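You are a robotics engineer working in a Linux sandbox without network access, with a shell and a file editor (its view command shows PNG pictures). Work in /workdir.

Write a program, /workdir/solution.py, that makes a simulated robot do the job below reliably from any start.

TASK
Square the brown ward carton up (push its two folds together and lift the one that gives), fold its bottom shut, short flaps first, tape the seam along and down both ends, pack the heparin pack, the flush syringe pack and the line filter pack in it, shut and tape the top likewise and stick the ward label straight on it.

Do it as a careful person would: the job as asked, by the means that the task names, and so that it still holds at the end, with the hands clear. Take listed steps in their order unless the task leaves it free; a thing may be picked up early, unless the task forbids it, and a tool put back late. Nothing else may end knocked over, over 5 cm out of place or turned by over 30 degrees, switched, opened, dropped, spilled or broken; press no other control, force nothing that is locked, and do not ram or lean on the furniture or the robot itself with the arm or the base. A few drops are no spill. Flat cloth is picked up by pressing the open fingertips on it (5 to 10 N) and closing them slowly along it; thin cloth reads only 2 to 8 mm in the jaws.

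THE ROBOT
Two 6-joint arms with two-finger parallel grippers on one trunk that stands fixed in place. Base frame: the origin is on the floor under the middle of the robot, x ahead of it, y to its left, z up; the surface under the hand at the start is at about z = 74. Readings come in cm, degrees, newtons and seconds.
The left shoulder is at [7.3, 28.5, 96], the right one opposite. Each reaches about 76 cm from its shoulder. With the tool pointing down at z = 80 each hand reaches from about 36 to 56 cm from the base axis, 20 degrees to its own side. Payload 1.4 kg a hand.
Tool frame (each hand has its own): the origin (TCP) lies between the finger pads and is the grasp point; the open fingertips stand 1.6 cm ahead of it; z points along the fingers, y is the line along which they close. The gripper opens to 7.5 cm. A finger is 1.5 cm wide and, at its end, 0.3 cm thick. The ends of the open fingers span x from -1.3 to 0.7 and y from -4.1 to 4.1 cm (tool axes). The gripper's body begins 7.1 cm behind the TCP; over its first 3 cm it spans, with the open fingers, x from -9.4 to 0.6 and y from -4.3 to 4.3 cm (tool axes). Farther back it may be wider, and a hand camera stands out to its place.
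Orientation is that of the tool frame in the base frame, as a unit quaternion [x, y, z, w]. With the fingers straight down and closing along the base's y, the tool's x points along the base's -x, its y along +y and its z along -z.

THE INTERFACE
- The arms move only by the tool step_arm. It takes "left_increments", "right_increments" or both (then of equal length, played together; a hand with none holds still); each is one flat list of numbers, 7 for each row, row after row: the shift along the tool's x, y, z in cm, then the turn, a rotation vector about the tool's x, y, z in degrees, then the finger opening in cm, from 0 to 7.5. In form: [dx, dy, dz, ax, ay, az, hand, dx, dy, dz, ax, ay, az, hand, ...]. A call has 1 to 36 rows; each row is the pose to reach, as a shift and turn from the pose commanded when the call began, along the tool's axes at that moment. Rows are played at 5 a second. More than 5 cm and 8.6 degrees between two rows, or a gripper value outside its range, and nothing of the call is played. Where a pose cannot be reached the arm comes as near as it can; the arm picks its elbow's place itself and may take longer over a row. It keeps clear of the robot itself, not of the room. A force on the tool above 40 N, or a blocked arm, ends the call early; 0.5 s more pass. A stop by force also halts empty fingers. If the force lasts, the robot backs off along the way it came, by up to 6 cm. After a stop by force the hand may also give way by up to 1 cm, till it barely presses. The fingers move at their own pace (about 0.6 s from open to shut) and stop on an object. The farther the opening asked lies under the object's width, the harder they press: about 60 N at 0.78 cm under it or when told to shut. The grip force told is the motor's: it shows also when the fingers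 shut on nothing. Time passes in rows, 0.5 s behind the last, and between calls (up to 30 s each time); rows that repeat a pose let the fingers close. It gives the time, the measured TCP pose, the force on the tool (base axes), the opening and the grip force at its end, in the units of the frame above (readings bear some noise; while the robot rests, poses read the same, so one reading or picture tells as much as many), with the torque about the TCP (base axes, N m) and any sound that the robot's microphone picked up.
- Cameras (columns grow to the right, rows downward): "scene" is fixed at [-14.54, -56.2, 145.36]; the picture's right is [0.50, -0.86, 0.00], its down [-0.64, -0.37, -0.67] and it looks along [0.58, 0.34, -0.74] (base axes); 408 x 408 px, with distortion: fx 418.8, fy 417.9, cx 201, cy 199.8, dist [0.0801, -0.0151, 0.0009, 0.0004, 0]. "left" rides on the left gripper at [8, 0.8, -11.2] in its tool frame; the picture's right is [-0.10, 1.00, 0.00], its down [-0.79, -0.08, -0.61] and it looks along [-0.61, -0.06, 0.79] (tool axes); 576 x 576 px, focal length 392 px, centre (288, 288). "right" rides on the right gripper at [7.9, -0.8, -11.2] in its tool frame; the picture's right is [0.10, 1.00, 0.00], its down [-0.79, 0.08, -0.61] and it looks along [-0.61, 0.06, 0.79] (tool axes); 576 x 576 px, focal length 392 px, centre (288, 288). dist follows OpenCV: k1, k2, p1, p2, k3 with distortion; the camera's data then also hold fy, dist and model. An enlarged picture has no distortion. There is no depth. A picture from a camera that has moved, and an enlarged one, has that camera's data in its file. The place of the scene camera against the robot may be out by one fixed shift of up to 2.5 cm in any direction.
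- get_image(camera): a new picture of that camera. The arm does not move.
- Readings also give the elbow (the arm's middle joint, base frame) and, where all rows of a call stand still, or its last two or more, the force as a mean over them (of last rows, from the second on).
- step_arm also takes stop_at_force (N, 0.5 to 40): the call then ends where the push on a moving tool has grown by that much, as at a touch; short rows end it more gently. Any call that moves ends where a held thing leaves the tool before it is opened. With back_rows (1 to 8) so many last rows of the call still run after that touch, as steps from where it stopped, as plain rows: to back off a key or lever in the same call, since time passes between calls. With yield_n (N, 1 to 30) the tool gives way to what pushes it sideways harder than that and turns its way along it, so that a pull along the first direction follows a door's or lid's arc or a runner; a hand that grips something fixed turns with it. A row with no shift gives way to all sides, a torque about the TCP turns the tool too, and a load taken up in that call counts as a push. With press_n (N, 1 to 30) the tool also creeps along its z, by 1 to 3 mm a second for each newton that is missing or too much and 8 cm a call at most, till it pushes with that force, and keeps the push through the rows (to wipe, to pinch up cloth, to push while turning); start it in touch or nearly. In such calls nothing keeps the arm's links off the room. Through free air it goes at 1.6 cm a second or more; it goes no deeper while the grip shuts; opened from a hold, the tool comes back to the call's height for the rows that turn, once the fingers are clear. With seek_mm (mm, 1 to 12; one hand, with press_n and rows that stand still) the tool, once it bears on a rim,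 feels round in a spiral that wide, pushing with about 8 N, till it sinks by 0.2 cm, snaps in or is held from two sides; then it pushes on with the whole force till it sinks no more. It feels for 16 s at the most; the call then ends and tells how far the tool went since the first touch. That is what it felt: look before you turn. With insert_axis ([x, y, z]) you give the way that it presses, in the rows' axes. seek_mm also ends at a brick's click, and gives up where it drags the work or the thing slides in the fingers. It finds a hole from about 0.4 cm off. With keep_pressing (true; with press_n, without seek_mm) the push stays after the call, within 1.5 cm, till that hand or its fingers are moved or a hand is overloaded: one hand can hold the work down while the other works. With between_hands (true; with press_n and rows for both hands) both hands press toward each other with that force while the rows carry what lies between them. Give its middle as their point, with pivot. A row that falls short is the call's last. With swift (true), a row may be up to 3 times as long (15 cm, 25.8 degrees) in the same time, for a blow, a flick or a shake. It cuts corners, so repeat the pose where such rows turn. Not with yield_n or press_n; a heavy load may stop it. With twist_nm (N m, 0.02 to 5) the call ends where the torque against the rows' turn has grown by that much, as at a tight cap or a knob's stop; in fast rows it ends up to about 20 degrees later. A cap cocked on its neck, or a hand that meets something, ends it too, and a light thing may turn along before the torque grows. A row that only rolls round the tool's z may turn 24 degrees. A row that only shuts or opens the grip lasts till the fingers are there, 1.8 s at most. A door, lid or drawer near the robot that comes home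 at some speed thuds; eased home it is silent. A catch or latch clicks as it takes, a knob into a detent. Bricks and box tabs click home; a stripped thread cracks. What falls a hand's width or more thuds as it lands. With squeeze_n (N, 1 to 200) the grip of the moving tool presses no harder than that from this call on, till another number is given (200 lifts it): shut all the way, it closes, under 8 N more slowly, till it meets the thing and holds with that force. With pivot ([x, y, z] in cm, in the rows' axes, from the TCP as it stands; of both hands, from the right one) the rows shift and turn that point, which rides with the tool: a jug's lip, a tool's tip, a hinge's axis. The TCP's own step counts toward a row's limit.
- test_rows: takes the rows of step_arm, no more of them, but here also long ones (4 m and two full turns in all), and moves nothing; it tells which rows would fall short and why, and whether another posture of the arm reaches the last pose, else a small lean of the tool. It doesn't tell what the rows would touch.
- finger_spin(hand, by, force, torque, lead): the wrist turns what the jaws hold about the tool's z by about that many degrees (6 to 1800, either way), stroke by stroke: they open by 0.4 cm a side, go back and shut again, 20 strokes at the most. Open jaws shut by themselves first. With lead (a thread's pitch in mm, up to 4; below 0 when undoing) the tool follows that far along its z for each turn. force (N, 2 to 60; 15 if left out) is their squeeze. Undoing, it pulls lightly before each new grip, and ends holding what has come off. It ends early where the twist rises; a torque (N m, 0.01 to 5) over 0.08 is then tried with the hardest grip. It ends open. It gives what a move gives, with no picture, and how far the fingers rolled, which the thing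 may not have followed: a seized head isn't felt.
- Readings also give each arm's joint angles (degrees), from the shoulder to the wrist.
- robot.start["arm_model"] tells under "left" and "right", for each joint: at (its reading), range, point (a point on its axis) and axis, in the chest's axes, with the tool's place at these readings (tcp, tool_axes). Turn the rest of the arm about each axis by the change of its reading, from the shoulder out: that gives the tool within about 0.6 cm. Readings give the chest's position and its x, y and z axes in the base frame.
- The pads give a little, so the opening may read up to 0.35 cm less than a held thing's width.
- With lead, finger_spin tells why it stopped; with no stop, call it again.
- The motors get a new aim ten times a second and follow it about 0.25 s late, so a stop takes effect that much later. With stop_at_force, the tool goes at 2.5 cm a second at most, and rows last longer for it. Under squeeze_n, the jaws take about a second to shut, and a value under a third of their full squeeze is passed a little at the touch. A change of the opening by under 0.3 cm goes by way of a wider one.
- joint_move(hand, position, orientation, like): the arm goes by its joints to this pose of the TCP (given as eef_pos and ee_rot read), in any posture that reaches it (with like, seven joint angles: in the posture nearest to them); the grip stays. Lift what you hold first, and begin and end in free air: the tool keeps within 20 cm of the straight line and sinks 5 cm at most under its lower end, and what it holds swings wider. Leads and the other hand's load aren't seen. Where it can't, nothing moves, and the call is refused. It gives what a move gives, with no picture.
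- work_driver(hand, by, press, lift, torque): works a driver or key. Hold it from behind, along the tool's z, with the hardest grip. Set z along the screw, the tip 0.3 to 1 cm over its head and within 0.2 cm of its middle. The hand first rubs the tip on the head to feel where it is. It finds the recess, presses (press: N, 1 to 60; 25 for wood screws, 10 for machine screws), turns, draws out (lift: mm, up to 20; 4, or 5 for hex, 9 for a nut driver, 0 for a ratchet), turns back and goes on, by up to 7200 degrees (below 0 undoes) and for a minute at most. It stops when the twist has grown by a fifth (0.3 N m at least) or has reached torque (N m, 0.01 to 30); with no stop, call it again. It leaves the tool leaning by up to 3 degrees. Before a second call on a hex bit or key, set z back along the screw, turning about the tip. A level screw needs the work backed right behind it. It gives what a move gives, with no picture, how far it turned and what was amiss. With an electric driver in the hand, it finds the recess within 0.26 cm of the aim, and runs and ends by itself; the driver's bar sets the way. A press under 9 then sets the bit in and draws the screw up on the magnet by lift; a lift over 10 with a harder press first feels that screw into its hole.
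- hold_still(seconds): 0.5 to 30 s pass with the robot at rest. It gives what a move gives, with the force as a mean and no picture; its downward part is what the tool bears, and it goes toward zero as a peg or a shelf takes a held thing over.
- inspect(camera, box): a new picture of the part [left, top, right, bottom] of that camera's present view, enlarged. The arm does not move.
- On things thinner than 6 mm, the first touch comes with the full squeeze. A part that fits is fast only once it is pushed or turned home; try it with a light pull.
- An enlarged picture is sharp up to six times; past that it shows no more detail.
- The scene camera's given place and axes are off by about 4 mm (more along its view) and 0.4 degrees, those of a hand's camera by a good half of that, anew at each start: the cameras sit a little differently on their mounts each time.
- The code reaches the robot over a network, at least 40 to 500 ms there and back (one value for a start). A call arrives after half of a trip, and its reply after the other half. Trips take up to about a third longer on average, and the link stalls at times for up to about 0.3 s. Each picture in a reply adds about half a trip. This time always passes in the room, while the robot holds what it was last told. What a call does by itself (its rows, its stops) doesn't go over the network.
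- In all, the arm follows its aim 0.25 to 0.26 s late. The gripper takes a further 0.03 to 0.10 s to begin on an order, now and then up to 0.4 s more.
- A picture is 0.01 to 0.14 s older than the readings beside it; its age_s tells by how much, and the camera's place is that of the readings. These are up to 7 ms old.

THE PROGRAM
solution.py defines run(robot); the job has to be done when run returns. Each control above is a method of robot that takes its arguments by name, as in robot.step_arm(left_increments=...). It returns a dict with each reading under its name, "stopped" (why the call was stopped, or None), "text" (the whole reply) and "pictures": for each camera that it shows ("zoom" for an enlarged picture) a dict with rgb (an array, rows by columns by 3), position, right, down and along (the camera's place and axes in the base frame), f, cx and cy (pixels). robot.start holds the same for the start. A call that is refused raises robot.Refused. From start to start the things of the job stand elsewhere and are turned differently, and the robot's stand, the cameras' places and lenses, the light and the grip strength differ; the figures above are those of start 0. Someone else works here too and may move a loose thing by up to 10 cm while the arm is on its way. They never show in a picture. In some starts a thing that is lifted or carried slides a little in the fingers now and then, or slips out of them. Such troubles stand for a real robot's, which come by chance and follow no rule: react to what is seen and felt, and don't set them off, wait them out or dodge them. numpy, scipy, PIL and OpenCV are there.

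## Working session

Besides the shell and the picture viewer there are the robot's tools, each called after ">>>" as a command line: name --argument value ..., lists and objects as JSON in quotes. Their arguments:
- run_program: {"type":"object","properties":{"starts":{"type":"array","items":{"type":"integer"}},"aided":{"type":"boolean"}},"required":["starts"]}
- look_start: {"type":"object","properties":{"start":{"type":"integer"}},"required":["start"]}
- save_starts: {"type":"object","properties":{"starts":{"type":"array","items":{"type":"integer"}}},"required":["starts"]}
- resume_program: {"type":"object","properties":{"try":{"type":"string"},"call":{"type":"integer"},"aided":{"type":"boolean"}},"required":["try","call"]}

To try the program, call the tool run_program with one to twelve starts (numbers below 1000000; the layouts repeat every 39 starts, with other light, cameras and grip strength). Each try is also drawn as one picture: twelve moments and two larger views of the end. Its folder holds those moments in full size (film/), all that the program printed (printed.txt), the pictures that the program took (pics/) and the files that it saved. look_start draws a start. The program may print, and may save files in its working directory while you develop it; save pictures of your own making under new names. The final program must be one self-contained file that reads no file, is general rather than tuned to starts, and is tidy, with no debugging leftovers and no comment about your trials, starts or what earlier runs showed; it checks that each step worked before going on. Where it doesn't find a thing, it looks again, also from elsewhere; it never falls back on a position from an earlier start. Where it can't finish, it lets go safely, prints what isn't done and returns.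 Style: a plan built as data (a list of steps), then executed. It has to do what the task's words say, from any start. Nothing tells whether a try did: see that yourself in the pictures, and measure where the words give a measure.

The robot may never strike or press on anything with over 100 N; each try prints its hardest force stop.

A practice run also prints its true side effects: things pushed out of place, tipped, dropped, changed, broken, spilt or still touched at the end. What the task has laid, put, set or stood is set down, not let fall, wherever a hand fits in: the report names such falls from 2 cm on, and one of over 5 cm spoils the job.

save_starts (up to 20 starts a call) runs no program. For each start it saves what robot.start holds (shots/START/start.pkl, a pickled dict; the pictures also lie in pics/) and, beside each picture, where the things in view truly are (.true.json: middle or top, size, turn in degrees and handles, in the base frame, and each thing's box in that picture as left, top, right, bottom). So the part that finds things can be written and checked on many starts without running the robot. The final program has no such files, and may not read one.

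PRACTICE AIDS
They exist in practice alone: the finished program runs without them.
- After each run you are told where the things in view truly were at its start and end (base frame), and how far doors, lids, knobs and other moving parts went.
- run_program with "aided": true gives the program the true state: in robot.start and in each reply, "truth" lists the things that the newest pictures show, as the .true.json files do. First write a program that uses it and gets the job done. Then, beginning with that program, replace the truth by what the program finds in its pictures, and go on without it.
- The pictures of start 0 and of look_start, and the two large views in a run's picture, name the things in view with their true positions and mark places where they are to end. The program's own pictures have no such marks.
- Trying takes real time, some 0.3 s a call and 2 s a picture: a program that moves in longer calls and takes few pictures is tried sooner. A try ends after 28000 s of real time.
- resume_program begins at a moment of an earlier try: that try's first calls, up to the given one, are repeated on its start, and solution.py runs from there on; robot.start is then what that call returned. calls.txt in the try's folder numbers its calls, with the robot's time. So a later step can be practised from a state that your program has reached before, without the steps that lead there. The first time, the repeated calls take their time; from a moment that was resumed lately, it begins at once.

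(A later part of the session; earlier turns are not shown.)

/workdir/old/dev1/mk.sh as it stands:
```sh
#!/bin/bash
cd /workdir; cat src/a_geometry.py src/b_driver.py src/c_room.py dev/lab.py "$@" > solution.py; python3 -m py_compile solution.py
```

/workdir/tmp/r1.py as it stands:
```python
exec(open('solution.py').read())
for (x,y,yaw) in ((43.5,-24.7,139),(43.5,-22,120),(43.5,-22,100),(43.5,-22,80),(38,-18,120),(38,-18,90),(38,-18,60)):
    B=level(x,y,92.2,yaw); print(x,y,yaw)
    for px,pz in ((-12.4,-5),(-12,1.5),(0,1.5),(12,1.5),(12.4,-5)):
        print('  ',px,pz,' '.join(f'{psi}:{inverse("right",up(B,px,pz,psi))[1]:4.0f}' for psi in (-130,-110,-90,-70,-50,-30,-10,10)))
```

```bash
cd /workdir && cat tmp/dry1.txt | head -80; ps aux | grep -c "dry.py"; wc -l src/*.py; cat dev/mk.sh; cat dev/r1.py
```

```text
2 [ 41. -24. 124.] 483 21 60s 3  lay:1840 r table -0.7|grip:416 r table -0.7|run_gun:2042 r arm -1.6|roll:32 r arm -0.0|roll:32 r arm -0.1|run_gun:2042 r arm -1.8|hold_down:1763 l arm -0.2|grip:416 r arm -0.7|insist:276 r arm -0.3
4 [ 38. -18. 124.] 497 17 68s 5  lay:1840 r table -0.7|grip:416 r table -0.7|roll:32 r arm -0.2|roll:32 r arm -0.1|roll:32 r arm -0.0|run_gun:2042 r arm -1.4|run_gun:2032 r leaflet -0.2|roll:32 r arm -0.3|run_gun:2042 r arm -1.6|lay:1838 r crossbar -0.2
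7 [ 41. -24. 124.] 475 21 47s 5  run_gun:2042 r arm -1.6|lay:1840 r table -0.7|grip:416 r table -0.7|run_gun:2032 r leaflet -0.4|roll:32 r leaflet -0.1|roll:32 r arm -0.0|roll:32 r arm -0.1|run_gun:2042 r arm -1.8
8 [ 39.5 -22.5 124. ] 499 22 51s 6  lay:1840 r table -0.7|grip:416 r table -0.7|run_gun:2042 r arm -1.5|roll:32 r arm -0.0|run_gun:2042 r arm -1.6|hold_down:1763 l arm -0.1|grip:416 r arm -0.5|insist:276 r arm -0.2
11 [ 41. -24. 124.] 499 20 43s 6  lay:1840 r table -0.6|grip:416 r table -0.6|run_gun:2042 r arm -1.6|roll:32 r arm -0.0|run_gun:2042 r arm -1.7|hold_down:1763 l arm -0.2|grip:416 r arm -0.7|insist:276 r arm -0.3|lay:1838 r crossbar -0.2
13 [ 38.  -16.5 124. ] 507 20 71s 7  take:1820 r table -0.0|turn_gun:1874 r table -0.0, r right base -3.2|lay:1840 r table -0.7|grip:416 r table -0.7|roll:32 r arm -0.3|roll:32 r arm -0.2|roll:32 r arm -0.1|run_gun:2042 r arm -1.5|carry:2304 r tape gun 3 -0.2|run_gun:2032 r leaflet -0.0|roll:32 r arm -0.4|run_gun:2042 r arm -1.6|turn_gun:1874 r table -0.0, r leaflet -0.8|lay:1838 r crossbar -0.1
18 [ 41. -24. 124.] 464 17 45s 3  run_gun:2042 r arm -1.6|lay:1840 r table -0.7|grip:416 r table -0.7|roll:32 r arm -0.0|roll:32 r arm -0.1|run_gun:2042 r arm -1.8
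23 [ 41. -24. 124.] 482 27 51s 3  lay:1840 r table -0.7|grip:416 r table -0.7|run_gun:2042 r arm -1.6|run_gun:2032 r leaflet -0.0|run_gun:2042 r arm -1.7|hold_down:1763 l arm -0.2|grip:416 r arm -0.7|insist:276 r arm -0.3
24 [ 41. -24. 124.] 479 18 44s 2  take:1820 r table -0.0|turn_gun:1874 r table -0.0|lay:1840 r table -0.7|grip:416 r table -0.7|run_gun:2042 r arm -1.6|roll:32 r arm -0.0|run_gun:2042 r arm -1.7|grip:416 r arm -0.3|insist:276 r arm -0.0
26 [ 41. -24. 124.] 479 19 51s 2  lay:1840 r table -0.7|grip:416 r table -0.7|run_gun:2042 r arm -1.6|roll:32 r arm -0.0|roll:32 r arm -0.1|run_gun:2042 r arm -1.8
27 [ 41. -24. 124.] 467 21 45s 0  lay:1840 r table -0.7|grip:416 r table -0.7|run_gun:2042 r arm -1.6|roll:32 r arm -0.0|roll:32 r arm -0.1|run_gun:2042 r arm -1.8
28 [ 39.5 -24.  124. ] 490 20 55s 4  take:1820 r table -0.0|turn_gun:1874 r table -0.0|lay:1840 r table -0.7|grip:416 r table -0.7|run_gun:2042 r arm -1.3|run_gun:2032 r leaflet -0.3|run_gun:2042 r arm -1.4
29 [ 41. -24. 124.] 469 24 53s 4  run_gun:2042 r arm -1.6|lay:1840 r table -0.7|grip:416 r table -0.7|roll:32 r arm -0.0|roll:32 r arm -0.1|run_gun:2042 r arm -1.8
30 [ 39.5 -18.  124. ] 501 15 61s 6  lay:1840 r table -0.7|grip:416 r table -0.7|roll:32 r arm -0.4|roll:32 r arm -0.3|roll:32 r arm -0.2|run_gun:2042 r arm -1.7|roll:32 r arm -0.5|run_gun:2042 r arm -1.9
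33 [ 39.5 -21.  124. ] 486 19 44s 3  lay:1840 r table -0.7|grip:416 r table -0.7|roll:32 r arm -0.0|roll:32 r arm -0.1|run_gun:2042 r arm -1.5|run_gun:2032 r leaflet -0.5|roll:32 r leaflet -0.2|run_gun:2042 r arm -1.7
34 [ 41. -24. 124.] 478 20 44s 2  lay:1840 r table -0.7|grip:416 r table -0.7|run_gun:2042 r arm -1.6|roll:32 r arm -0.0|roll:32 r arm -0.1|run_gun:2042 r arm -1.8
35 [ 39.5 -22.5 124. ] 490 23 50s 4  take:1820 r table -0.0|turn_gun:1874 r table -0.0|lay:1840 r table -0.7|grip:416 r table -0.7|run_gun:2042 r arm -1.4|run_gun:2042 r arm -1.6
36 [ 41. -24. 124.] 469 22 52s 4  run_gun:2042 r arm -1.6|lay:1840 r table -0.7|grip:416 r table -0.7|roll:32 r arm -0.0|roll:32 r arm -0.1|run_gun:2042 r arm -1.8
1
   259 src/a_geometry.py
   182 src/b_driver.py
   164 src/c_room.py
   254 src/d_vision.py
   211 src/e_things.py
   166 src/f_scene.py
    97 src/g_slide.py
   276 src/h_square.py
   158 src/i_fold.py
   310 src/j_tape.py
   175 src/j_upright.py
    82 src/k_turn.py
   122 src/l_pack.py
   181 src/m_label.py
    90 src/n_plan.py
  2727 total
#!/bin/bash
cd /workdir; cat src/*.py dev/harness.py "$@" > solution.py; python3 -m py_compile solution.py
```

```bash
cd /workdir && cat src/n_plan.py; cat dev/harness.py
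```

```text
# ---------------------------------------------------------------- the job

PLAN = [('find the things', 'survey'),
        ('square the carton up', 'square_up'),
        ('lay the tape gun ready', 'stage_gun'),
        ("fold the bottom's short flaps", 'fold_short_flaps', 149),
        ("fold the bottom's long flaps", 'fold_long_flaps', 'site'),
        ('tape the bottom', 'tape'),
        ('turn the carton over', 'turn_over'),
        ('find a place for packing', 'choose_pack_site'),
        *[('pack the ' + name, 'pack', name) for name in PACKS],
        ('set the carton out for folding', 'straighten', 'turn_site'),
        ("fold the top's short flaps", 'fold_short_flaps', 140),
        ("fold the top's long flaps", 'fold_long_flaps', 'turn_site'),
        ('tape the top', 'tape'),
        ('stick the label on', 'stick_label'),
        ('put the tape gun back', 'return_gun'),
        ('clear the hands', 'rest', 'left', 'right')]


class Job(Labeller):
    def back_off(self, hand):
        """Lets go of what is pinched, and takes a hand out of a tight spot by the freest way."""
        self.sent[hand], self.lag[hand] = self.read(hand), Pose()
        self.take_stock(hand)
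        here = self.command[hand]
        if self.opening[hand] == 0 and self.width(hand) > 0.1 and not len(self.load[hand]):
            if not self.carton and here.p[2] > TABLE + 20:
                self.move(hand, here + Z * (TABLE + 19 - here.p[2]), speed=1.5)
            insist(self.grip, hand, min(OPEN, self.width(hand) + 2.2))
            insist(self.move, hand, self.command[hand] @ Pose(Z * -6), speed=1.5)
        for _ in range(5):
            here, gauge = self.command[hand], self.gauge(hand)
            if gauge([here])[0] > 1.2:
                return
            ways = [unit(Z * up - here.R[:, 2] * back) * 4 for up, back in ((1, 0), (1, 1), (0, 1))]
            insist(self.move, hand, here + max(ways, key=lambda way: gauge([here + way / 2])[0] + gauge([here + way])[0]), speed=1.2)

    def free_hands(self):
        """Lays back what is held, or notes where it fell, and brings both hands to rest."""
        self.load['left'] = EMPTY
        if self.held and not self.holds():
            self.put(self.held, (*(self.pose('right') @ self.hold.inverse()).p[:2], self.lying.yaw))
            self.dropped, self.held = self.held, None
        if not self.held:
            self.release()
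        for hand in SIDE:
            self.back_off(hand)
        self.rest('left')
        if self.held:
            self.lay(self.held, self.lying, OPEN)
        self.rest('right')

    def attempt(self, words, step, *arguments):
        """Does one step of the plan; after trouble it frees the hands, looks again and tries anew. True, if it worked."""
        for self.setbacks in range(5):
            try:
                if self.setbacks and self.carton:
                    self.find_carton(loose=12)
                if self.dropped == GUN:
                    self.retrieve_gun()
                    self.dropped = None
                getattr(self, step)(*arguments)
                return True
            except Exception as trouble:
                print('Trouble while trying to %s: %s' % (words, trouble))
                where(trouble)  #dev
            for _ in range(2):
                try:
                    self.free_hands()
                    break
                except Exception as trouble:
                    print('Trouble while freeing the hands: %s' % trouble)
                    where(trouble)  #dev
        return False


def run(robot):
    job = Job(robot)
    first = begin(job)  #dev
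    for k, step in enumerate(PLAN):
        if not first <= k < LAST: continue  #dev
        LOG['step'] = step[1]; t = time.time()  #dev
        if not job.attempt(*step):
            print('Not done: ' + '; '.join(words for words, *_ in PLAN[k:]))
            return
        ended(job, k, t)  #dev
    print('The carton is packed, taped and labelled.')


# ---- development harness
import pickle, base64, time, traceback
from copy import deepcopy
np.set_printoptions(precision=2, suppress=True, linewidth=190)
KNOWN = ['t:', 'chest', 'stops so far', 'stopped in'] + [h + k for h in SIDE for k in ('_eef', '_ee_rot', '_ft_', '_gripper_w', '_finger_f', '_joint a', '_elbow', '_mean f', ' joints allow')]
LOG = dict(n=0, T={}, fresh=[], views=[], step='')
def note(r):
    if r.get('truth') is not None: LOG['fresh'] = []
    for t in r.get('truth') or []:
        k = t['name'].replace('brown ward carton ', ''); LOG['T'][k] = t; LOG['fresh'].append(k)
_call, _look = Arms.call, Eyes.look
def call(self, name, **kw):
    LOG['n'] += 1; r = _call(self, name, **kw); note(r); LOG['last'] = r
    if name == 'test_rows':
        if 'other arm' in r['text']: print('  ? refused', LOG['n'], [f.name for f in traceback.extract_stack()][-5:-2])
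    elif name not in ('get_image', 'inspect'):
        extra = [l[:170] for l in r['text'].split('\n') if not any(l.startswith(p) for p in KNOWN)]
        if extra: print('  !', LOG['n'], extra)
        if 'other arm' in r['text']:
            A, L = (arm_balls(h, self.read(h), self.width(h)) for h in ('right', 'left')); G = cdist(A[:, :3], L[:, :3]) - A[:, None, 3] - L[None, :, 3]
            i, j = np.unravel_index(G.argmin(), G.shape); print('  ! gap', round(G.min(), 1), i, j, [r[h + '_joint angles'] for h in ('right', 'left')])
    return r
def look(self, *hands):
    out = []
    for h in hands:
        out += _look(self, h); p = LOG['last']['pictures'][h]; P = self.read(h); O = self.pose(OTHER[h])
        LOG['views'].append(dict(n=LOG['n'], step=str(LOG['step']), job=(dict(self.places), self.carton and (self.carton.values, self.carton.height)), hand=h, pic={k: v for k, v in p.items() if k != 'rgb'}, read=(P.p, P.R), width=self.width(h), other=arm_balls(OTHER[h], O, self.width(OTHER[h])),
                                 cal=(self.calibration.offset.copy(), self.calibration.doubt.copy()), T=dict(LOG['T']), fresh=list(LOG['fresh']), tables=deepcopy(self.tables)))
    pickle.dump(LOG['views'], open('views.pkl', 'wb'))
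    return out
Arms.call, Eyes.look = call, look
def truth(*tag):
    T = LOG['T']; c = T.get('brown ward carton', {}) if 'brown ward carton' in LOG['fresh'] else {}
    print(f"#{LOG['n']}", *tag, *([c['centre'], c['yaw'], c['tilt']] if c else []), ' '.join(f"{''.join(w[0] for w in k.split())}={t['now']:.0f}" for k, t in sorted(T.items()) if 'now' in t and k in LOG['fresh'] and k != 'back wall' and (abs(t['now']) > .5)))

def peek(job, *tag, cams=('scene',)):
    seen = []
    for c in cams: job.call('get_image', camera=c); seen += LOG['fresh']
    LOG['fresh'] = seen; T = LOG['T']
    truth(*tag, *[f"{k[0]}{T[k]['centre']}" for k in ('left wall', 'right wall', 'back wall') if k in seen])
def check(job, *names):
    T = LOG['T']; out = []
    for n in names or job.places:
        try:
            if n == 'flat carton':
                a = np.array(T['left wall']['centre']); k = np.array(T['back wall']['centre']); p = np.array([*((a * 15 + k * 22) / 37)[:2], bearing(a - k)])
            else: t = T[{'tape gun': 'red tape gun'}.get(n, n)]; p = np.array([*t['centre'][:2], t['yaw']])
            d = job.places[n] - p; d[2] = wrap(d[2], 180); out.append(f'{n[:3]}{d.round(1)}')
        except KeyError: pass
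    return ' '.join(out)
def carton_miss(v):
    T = LOG['T']; seen = set(k for d in LOG['views'][-2:] for k in d['fresh'])
    if not all(k in seen for k in ('left wall', 'right wall')): return ''
    a, b = np.array(T['left wall']['centre']), np.array(T['right wall']['centre'])
    return 'miss', np.r_[v[:2] - (a + b)[:2] / 2, wrap(v[2] - bearing(a - b), 180)].round(1), ' '.join(f"{''.join(w[0] for w in k.split())}={t['now']:.0f}" for k, t in sorted(T.items()) if 'now' in t and k in seen and k != 'back wall' and abs(t['now']) > 3)
def gun_miss(job, frame, v):
    T = LOG['T']
    if not all(k in LOG['fresh'] for k in ('red tape gun', 'left wall', 'right wall')): return ''
    a, b = np.array(T['left wall']['centre']), np.array(T['right wall']['centre']); B = level(*(a + b)[:2] / 2, 0, bearing(a - b))
    return 'miss', (level(*v[:2], 0, v[2]).local(frame.at(0, 0, 2.9)) - B.local(T['red tape gun']['centre'])).round(1), T['red tape gun']['tilt']
def snapshot(job, name):
    state = {k: v for k, v in job.__dict__.items() if k not in ('robot', 'reading')}
    def plain(o):
        if isinstance(o, (Pose, Box, Desk, Carton, Calibration)): return ('@', type(o).__name__, plain(o.__dict__))
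        if isinstance(o, dict): return {k: plain(v) for k, v in o.items()}
        if isinstance(o, (tuple, list)): return type(o)(plain(v) for v in o)
        return o
    pickle.dump((plain(state), LOG['T']), open(f"state_{LOG['n']:03d}_{name}.pkl", 'wb'))
def restore(job, blob):
    def rich(o):
        if isinstance(o, tuple) and len(o) == 3 and isinstance(o[0], str) and o[0] == '@':
            x = object.__new__(globals()[o[1]]); x.__dict__.update(rich(o[2])); return x
        if isinstance(o, dict): return {k: rich(v) for k, v in o.items()}
        if isinstance(o, (tuple, list)): return type(o)(rich(v) for v in o)
        return o
    state, LOG['T'] = pickle.loads(base64.b64decode(blob)); job.__dict__.update(rich(state))
RESUME = None
LAST = 99
import builtins
def begin(job):
    global print
    file = open('log.txt', 'w')
    def print(*a, **k):
        builtins.print(*a, **k, file=file, flush=True)
        if str(a[0]).startswith(('Trouble', 'Not done', 'The carton')): builtins.print(LOG['n'], str(a[0])[:150])
    note(job.robot.start)
    if RESUME and job.robot.start.get('t', 0) > 5: restore(job, RESUME[2]); LOG['n'] = RESUME[0]; return RESUME[1]
    return 0
def where(e): print('TROUBLE', LOG['n'], type(e).__name__, [f'{f.name}:{f.lineno}' for f in traceback.extract_tb(e.__traceback__)][1:])
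def ended(job, k, t): print(f"== {k} {PLAN[k][1]} #{LOG['n']} {time.time() - t:.0f}s cpu {time.process_time():.0f}", check(job) if k == 0 else ''); snapshot(job, k + 1)

def label_miss(job, hand):
    t = LOG['T'].get('ward label'); return t and (job.pose(hand).local(t['centre']).round(1), t['yaw'], t['tilt'])
def label_on(job):
    T = LOG['T']; t = T['ward label']; a, b = np.array(T['left wall']['centre']), np.array(T['right wall']['centre']); B = level(*(a + b)[:2] / 2, TABLE + ON_BOTTOM, bearing(a - b))
    return 'true', B.local(t['centre']).round(1), round(wrap(t['yaw'] - B.yaw)), t['tilt'], t.get('foot_top_z'), 'ward label' in LOG['fresh']
```

```bash
cd /workdir && cat src/a_geometry.py src/b_driver.py
```

```text
import re
from contextlib import suppress
from copy import copy
from functools import lru_cache, partial
from itertools import product

import cv2
import numpy as np
from scipy.linalg import block_diag
from scipy.spatial.distance import cdist

# ---------------------------------------------------------------- geometry (cm, degrees, newtons)

X, Y, Z = np.eye(3)
ZERO = np.zeros(3)
TABLE = 74.0


def unit(v):
    v = np.asarray(v, float)
    return v / np.linalg.norm(v)


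def cross(a, b):
    return np.array([a[1] * b[2] - a[2] * b[1], a[2] * b[0] - a[0] * b[2], a[0] * b[1] - a[1] * b[0]])


def sin(deg):
    return np.sin(np.radians(deg))


def cos(deg):
    return np.cos(np.radians(deg))


def wrap(deg, period=360):
    return (deg + period / 2) % period - period / 2


def bearing(v):
    return np.degrees(np.arctan2(v[1], v[0]))


def heading(azimuth, elevation=0):
    return np.array([cos(azimuth) * cos(elevation), sin(azimuth) * cos(elevation), sin(elevation)])


def turn(vector):
    """Rotation matrix of a rotation vector."""
    return cv2.Rodrigues(np.radians(np.asarray(vector, float)))[0]


def turn_vector(R):
    return np.degrees(cv2.Rodrigues(np.ascontiguousarray(R))[0].ravel())


def axes(z, x=None, y=None):
    """A frame with this z axis, and its x or y axis as near as can be to the given one."""
    z = unit(z)
    if x is None:
        x = cross(y, z)
    x = unit(x - z * np.dot(x, z))
    return np.column_stack([x, cross(z, x), z])


class Pose:
    def __init__(self, p=ZERO, R=np.eye(3)):
        self.p, self.R = np.array(p, float), np.array(R, float)

    def __matmul__(self, other):
        return Pose(self.at(other.p), self.R @ other.R)

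    def __add__(self, shift):
        return Pose(self.p + shift, self.R)

    def __sub__(self, shift):
        return Pose(self.p - shift, self.R)

    def at(self, *points):
        """Local points in the outer frame."""
        return np.asarray(points[0] if len(points) == 1 else points, float) @ self.R.T + self.p

    def local(self, points):
        return (np.asarray(points, float) - self.p) @ self.R

    def inverse(self):
        return Pose(-self.p @ self.R, self.R.T)

    def turned(self, vector, about):
        R = turn(vector)
        return Pose(about + R @ (self.p - about), R @ self.R)

    def toward(self, other, share):
        return Pose(self.p + (other.p - self.p) * share, self.R @ turn(turn_vector(self.R.T @ other.R) * share))

    def gap(self, other):
        return np.linalg.norm(other.p - self.p), np.linalg.norm(turn_vector(self.R.T @ other.R))

    @property
    def yaw(self):
        return bearing(self.R[:, 0])


def level(x, y, z, yaw):
    return Pose([x, y, z], turn(Z * yaw))


def placing(point, R, at):
    """The pose with axes R whose local point 'at' lies on the given point."""
    return Pose(point - R @ at, R)


# ---------------------------------------------------------------- the arms

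SIDE = {'left': 1, 'right': -1}
OTHER = {'left': 'right', 'right': 'left'}
LIMITS = np.array([[-148, 173], [-88, 118], [2, 175], [-88, 88], [2, 178], [-118, 118]], float)
STIFFNESS = np.array([400, 400, 300, 14, 14, 10.0])
FLANGE = np.array([[0, 0, 1], [0, 1, 0], [-1, 0, 0]], float)
OPEN = 7.5
TIP = np.array([-0.3, 0, 1.6])


def shoulder(hand):
    return np.array([6, 30 * SIDE[hand], 96.0])


def forward(hand, q):
    """The tool's pose, and the places of shoulder, elbow, the forearm's crook, both wrist joints and the motor beside the second."""
    s = SIDE[hand]
    R = turn(Z * -s * q[0])
    joints = [shoulder(hand) + R @ [2, 0, 0]]
    for angle, link in ((q[1], [0, 0, 26.4]), (q[2] - 90, [5.5, 0, 6.7]), (0, [19, 0, -0.7]), (q[3], [7.4, 0, 0])):
        R = R @ turn(Y * angle)
        joints.append(joints[-1] + R @ link)
    motor, R = joints[-1] + R[:, 2] * 7, R @ turn(Z * s * (q[4] - 90)) @ turn(X * -s * q[5])
    return Pose(joints[-1] + R @ [16.63, 0, -4.4], R @ FLANGE), joints + [motor]


def inverse(hand, pose):
    """Joint angles for a pose, and how many degrees they keep from their ends (below 0: out of reach)."""
    s, upper, fore = SIDE[hand], 26.4, 25.22
    w = pose.at(-4.4, 0, -16.63) - shoulder(hand)
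    azimuth = bearing(w)
    R = turn(Z * -azimuth) @ pose.R @ FLANGE.T
    yaw = np.degrees(np.arcsin(np.clip(R[1, 0], -1, 1)))
    pitch = (bearing([R[0, 0], -R[2, 0]]) + 90) % 360 - 90
    R = turn(Z * -yaw) @ turn(Y * -pitch) @ R
    out, up = np.hypot(w[0], w[1]) - 2 - 7.4 * cos(pitch), w[2] + 7.4 * sin(pitch)
    span = np.hypot(out, up)
    bend = np.degrees(np.arccos(np.clip((span ** 2 - upper ** 2 - fore ** 2) / (2 * upper * fore), -1, 1)))
    lean = bearing([up, out]) - bearing([upper + fore * cos(bend), fore * sin(bend)])
    q = np.array([-s * azimuth, lean, bend + 13.76, pitch - lean - bend + 76.24, 90 + s * yaw, -s * bearing(R[1:, 1])])
    return q, min((q - LIMITS[:, 0]).min(), (LIMITS[:, 1] - q).min(), 8 * (upper + fore - span))


def jacobian(hand, q):
    """Shift and turn of the tool for one degree of each joint."""
    here = forward(hand, q)[0]
    moved = [forward(hand, q + step)[0] for step in np.eye(6) * 0.05]
    return np.array([np.r_[m.p - here.p, turn_vector(m.R @ here.R.T)] for m in moved]).T / 0.05


def pushing(hand, pose, force, at=TIP, twist=ZERO):
    """The pose to command so that the soft arm, standing at 'pose', pushes with this force at a point of the tool."""
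    q = inverse(hand, pose)[0]
    torque = jacobian(hand, q).T @ np.r_[np.asarray(force) * 0.573, cross(pose.R @ at, force) * 0.01 + twist]
    return forward(hand, q + np.degrees(torque / STIFFNESS))[0]


@lru_cache(64)
def hand_balls(opening):
    """Balls (x, y, z, radius) in the tool frame that fill fingers, gripper and camera."""
    finger = [(-0.3, 0.15, 1.4, 0.2), (0.2, 0.3, 0, 0.4), (-1.2, 0.3, 0, 0.4), (0.1, 0.5, -2.7, 0.5), (-3, 0.6, -1.8, 0.6),
              (-5.2, 0.5, -3.2, 0.5), (-3, 1, -4, 1), (0, 0.6, -5.6, 0.6), (-8.8, 0.6, -6, 0.6), (-4.4, 1.1, -5.6, 1.2)]
    balls = [(x, s * (opening / 2 + y), z, r) for x, y, z, r in finger for s in (1, -1)]
    balls += [(x, y, -8.6, 1.6) for x in (-7.9, -4.4, -0.9) for y in (-2.8, 0, 2.8)]
    return np.array(balls + [(-4.4, 0, -12.5, 3.3), (2, 0, -11.8, 1.2), (5, 0, -11.8, 1.2), (8.7, 0, -12, 2)])


def carried(pose, balls):
    return np.column_stack([pose.at(balls[:, :3]), balls[:, 3]])


def arm_balls(hand, pose, opening, q=None):
    """Balls in the base frame that fill the hand and the arm."""
    root, elbow, crook, pitch, yaw, motor = forward(hand, inverse(hand, pose)[0] if q is None else q)[1]
    links = [(*motor, 3.3), (*(motor + yaw) / 2, 3.2), (*yaw, 3.9), (*pitch, 4), (*crook, 4.8), (*elbow, 4.3), (*(pitch + elbow) / 2, 3.5)]
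    links += [(*(pitch + (crook - pitch) * share), 3.9) for share in (0.25, 0.5, 0.75)]
    links += [(*(root + (elbow - root) * share), 4.5) for share in (0.55, 0.78)]
    return np.vstack([carried(pose, hand_balls(opening)), links])


def between(one, other):
    return (cdist(one[:, :3], other[:, :3]) - one[:, None, 3] - other[None, :, 3]).min()


CUBE = np.array([[x, y, z] for x in (-0.5, 0.5) for y in (-0.5, 0.5) for z in (-0.5, 0.5)])


class Box:
    def __init__(self, pose, size):
        self.pose, self.size = pose, np.array(size, float)

    def corners(self):
        return self.pose.at(CUBE * self.size)

    def hides(self, eye, points):
        """Which of the points lie behind the box as seen from the eye."""
        start = self.pose.local(eye)
        ray = self.pose.local(points) - start + 1e-9
        one, two = (-self.size / 2 - start) / ray, (self.size / 2 - start) / ray
        enters, leaves = np.minimum(one, two).max(axis=1), np.maximum(one, two).min(axis=1)
        return (enters < leaves) & (leaves > 0) & (enters < 1 - 0.6 / np.linalg.norm(ray, axis=1))

    def balls(self, step=3):
        """Balls that roughly fill the box."""
        radius = min(self.size.min(), step) / 2
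        ticks = [np.linspace(radius - side / 2, side / 2 - radius, 1 + int(np.ceil((side - 2 * radius) / step))) for side in self.size]
        return carried(self.pose, np.array([(*point, radius) for point in product(*ticks)]))


class Drum(Box):
    """A cylinder about the z axis."""
    RING = np.array([[cos(a) / 2, sin(a) / 2, z] for a in range(0, 360, 15) for z in (-0.5, 0.5)])

    def corners(self):
        return self.pose.at(self.RING * self.size)

    def balls(self, step=3):
        radius = min(self.size.min(), step) / 2
        return carried(self.pose, np.insert(self.RING[::3] * (self.size - 2 * radius), 3, radius, axis=1))


class Obstacles:
    """Named boxes, to measure the distance to."""

    def __init__(self, boxes, skip=()):
        self.names = [name for name in boxes if not any(word in name for word in skip)]
        self.R = np.array([boxes[name].pose.R for name in self.names])
        self.p = np.array([boxes[name].pose.p for name in self.names])[:, None]
        self.half = np.array([boxes[name].size / 2 for name in self.names])[:, None]
        self.round = np.array([type(boxes[name]) is Drum for name in self.names])

    def gaps(self, balls):
        """The distance from each box to each ball."""
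        local = np.abs((balls[:, :3] - self.p) @ self.R)
        local[self.round, :, :2] = np.linalg.norm(local[self.round, :, :2], axis=2, keepdims=True) * [1, 0]
        beyond = local - self.half
        return np.linalg.norm(np.maximum(beyond, 0), axis=2) + np.minimum(beyond.max(axis=2), 0) - balls[:, 3]

    def nearest(self, balls):
        return min(zip(self.gaps(balls).min(axis=1), self.names))


TRUNK = {'crossbar': Box(Pose([4.25, 0, 81.7]), (26.5, 88, 8.5)),
         'mast': Box(Pose([-3, 0, 120]), (10, 10, 80)),
         'left base': Box(Pose([6, 30, 91]), (12, 12, 16)),
         'right base': Box(Pose([6, -30, 91]), (12, 12, 16))}


# ---------------------------------------------------------------- moving the arms

class Trouble(Exception):
    """A step did not go as planned."""


class Slip(Trouble):
    """What was between the fingers has left them."""


def insist(move, *arguments, **options):
    """Repeats a move that was stopped only because what the fingers touched gave way."""
    for _ in range(3):
        with suppress(Slip):
            return move(*arguments, **options)
    return move(*arguments, **options)


class Calibration:
    """How far each arm truly stands from its readings: six joints, the camera's mount (turn, shift) and the arm's foot."""
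    PART = {'left': slice(0, 15), 'right': slice(15, 30)}
    AT_FIRST = np.tile([1.5, 1, 1, 2.5, 2.5, 2.5] + [0.3] * 3 + [0.25] * 3 + [0.3] * 3, 2)
    DRIFT = np.tile([0.06] * 3 + [0.15] * 3 + [0] * 6 + [0.04] * 3, 2)
    EACH_VIEW = np.array([0.35] * 3 + [0.15] * 3)

    def __init__(self):
        self.offset, self.doubt = np.zeros(30), np.diag(self.AT_FIRST ** 2)

    def true(self, hand, pose, sign=1):
        """The true pose for one that is read; with sign -1, the other way round."""
        offset, q = sign * self.offset[self.PART[hand]], inverse(hand, pose)[0]
        read, true = forward(hand, q)[0], forward(hand, q + offset[:6])[0]
        return Pose(pose.p + true.p - read.p + offset[12:], true.R @ read.R.T @ pose.R)

    def mount(self, hand, given):
        offset = self.offset[self.PART[hand]]
        return Pose(given.p + offset[9:12], turn(offset[6:9]) @ given.R)

    def slopes(self, hand, tool, camera):
        """How each offset turns a camera about the tool's point, and shifts it."""
        lever = np.radians([cross(axis, tool.p - camera.p) for axis in tool.R.T]).T
        none, slopes = np.zeros((3, 3)), np.zeros((6, 30))
        slopes[:, self.PART[hand]] = np.hstack([np.roll(jacobian(hand, inverse(hand, tool)[0]), 3, axis=0),
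                                                np.block([[tool.R, none, none], [lever, tool.R, np.eye(3)]])])
        return slopes


class Arms:
    """Plays paths of (pose, opening) on the robot and keeps track of what was commanded. All poses are true ones."""
    setbacks = 0  # how often the present step has gone wrong

    def __init__(self, robot):
        self.robot, self.reading, self.calibration = robot, robot.start, Calibration()
        self.sent = {hand: self.read(hand) for hand in SIDE}
        self.command, self.lag = dict(self.sent), {hand: Pose() for hand in SIDE}
        self.opening = {hand: min(OPEN, self.width(hand) + 0.1) for hand in SIDE}

    def read(self, hand):
        return Pose(self.reading[hand + '_eef_pos'], forward(hand, np.delete(self.reading[hand + '_joint angles'], 2))[0].R)

    def pose(self, hand):
        return self.calibration.true(hand, self.read(hand))

    def width(self, hand):
        return self.reading[hand + '_gripper_width']

    def call(self, name, **arguments):
        reply = getattr(self.robot, name)(**arguments)
        if 'left_eef_pos' in reply:
            self.reading = reply
        return reply

    def for_motors(self, hand, pose):
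        lag = self.lag[hand]
        pose = self.calibration.true(hand, Pose(pose.p + lag.p, lag.R @ pose.R), -1)
        q, margin = inverse(hand, pose)
        if margin < -12:
            raise Trouble('the %s hand does not reach that far' % hand)
        return pose if margin > 1 else forward(hand, np.clip(q, LIMITS[:, 0] + 1, LIMITS[:, 1] - 1))[0]

    def take_stock(self, hand):
        """Works out anew which true pose the motors have been sent to."""
        pose, lag = self.calibration.true(hand, self.sent[hand]), self.lag[hand]
        self.command[hand] = Pose(pose.p - lag.p, lag.R.T @ pose.R)

    def rows(self, paths):
        """The paths for the motors, at equal length and in steps that one row can take; short ones where the arms are close."""
        rows, last = {hand: [] for hand in paths}, dict(self.sent)
        for k in range(max(map(len, paths.values()))):
            step = {hand: path[min(k, len(path) - 1)] for hand, path in paths.items()}
            ahead = {**last, **{hand: self.for_motors(hand, pose) for hand, (pose, _) in step.items()}}
            close = between(*(arm_balls(hand, ahead[hand], OPEN) for hand in SIDE)) < 8
            count = 1 + int(max((np.array(last[hand].gap(ahead[hand])) / ((1.6, 5.2) if close else (4.7, 8.2))).max() for hand in step))
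            for hand, (_, opening) in step.items():
                rows[hand] += [(last[hand].toward(ahead[hand], (n + 1) / count), opening) for n in range(count)]
            last = ahead
        return rows

    def increments(self, hand, rows):
        sent = self.sent[hand]
        return [round(float(number), 4) for pose, opening in rows for number in (*sent.local(pose.p), *turn_vector(sent.R.T @ pose.R), opening)]

    def play(self, paths, **options):
        """Plays one path for each named hand, together. Returns what was said of it."""
        rows, text = self.rows(paths), ''
        for first in range(0, max(map(len, rows.values())), 36):
            parts = {hand: path[first:first + 36] for hand, path in rows.items()}
            reply = self.call('step_arm', **options, **{hand + '_increments': self.increments(hand, part) for hand, part in parts.items()})
            text += reply['text']
            short = [line for line in reply['text'].splitlines() if 'out of reach' in line]
            for hand, part in parts.items():
                self.sent[hand], self.opening[hand] = part[-1]
                if reply['stopped'] or any(line.startswith(hand) for line in short):
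                    self.sent[hand], self.lag[hand] = self.read(hand), Pose()
                self.take_stock(hand)
            if reply['stopped'] or short:
                raise (Slip if 'left the tool' in reply['text'] else Trouble)(reply['stopped'] or short[0])
        self.command.update({hand: path[-1][0] for hand, path in paths.items()})
        return text

    def line(self, hand, *goals, opening=None, speed=3.0, spin=7.0, rows=1):
        """A path of straight pieces from the commanded pose through the goals."""
        path, start = [], self.command[hand]
        opening = self.opening[hand] if opening is None else opening
        for goal in goals:
            length, angle = start.gap(goal)
            count = int(np.ceil(max(rows, length / speed, angle / spin)))
            path += [(start.toward(goal, (k + 1) / count), opening) for k in range(count)]
            start = goal
        return path

    def swing(self, hand, *goals, opening=None):
        """A path through the goals along which the joints turn evenly."""
        path, start = [], self.command[hand]
        opening = self.opening[hand] if opening is None else opening
        for goal in goals:
            q0, q1 = inverse(hand, start)[0], inverse(hand, goal)[0]
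            count = 1
            while True:
                poses = [start] + [forward(hand, q0 + (q1 - q0) * k / count)[0] for k in range(1, count)] + [goal]
                worst = max(max(a.gap(b)[0] / 4.2, a.gap(b)[1] / 7.8) for a, b in zip(poses, poses[1:]))
                if worst <= 1:
                    break
                if count > 150:
                    raise Trouble('no smooth way for the %s hand' % hand)
                count = int(np.ceil(count * worst))
            path += [(pose, opening) for pose in poses[1:]]
            start = goal
        return path

    def move(self, hand, *goals, opening=None, speed=3.0, spin=7.0, rows=1, **options):
        return self.play({hand: self.line(hand, *goals, opening=opening, speed=speed, spin=spin, rows=rows)}, **options)

    def grip(self, hand, opening, squeeze=200):
        self.play({hand: [(self.command[hand], opening)] * 4}, squeeze_n=squeeze)
        return self.width(hand)

    def settle(self, *hands, within=0.15, tries=2):
        """Takes out what the soft joints lag behind the command."""
        for _ in range(tries):
            if all(max(np.array(self.pose(hand).gap(self.command[hand])) / (1, 10)) < within for hand in hands):
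                break
            for hand in hands:
                now, goal, lag = self.pose(hand), self.command[hand], self.lag[hand]
                self.lag[hand] = Pose(lag.p + goal.p - now.p, goal.R @ now.R.T @ lag.R)
            self.play({hand: self.line(hand, self.command[hand]) for hand in hands})

    def touch(self, hand, pose, way, at=TIP):
        """Feels along the way for a surface that is expected at this pose. Returns how much farther on it lies."""
        before, idle = (self.pose(hand).at(at) - pose.at(at)) @ way, None
        for depth in np.arange(0.2, 3, 0.3):
            self.move(hand, pose + way * depth, speed=0.5)
            reached = (self.pose(hand).at(at) - pose.at(at)) @ way
            push = -np.dot(self.reading[hand + '_ft_force'], way)
            idle = push if idle is None else idle
            print('   touch', round(depth, 1), round(reached, 2), round(push), end='')  #dev
            if depth - reached > (0.3 if reached < before + 0.13 else 0.55) or push > idle + 18:
                return reached + 0.1
            before = reached
        raise Trouble('the %s hand felt nothing where it should have touched' % hand)
```

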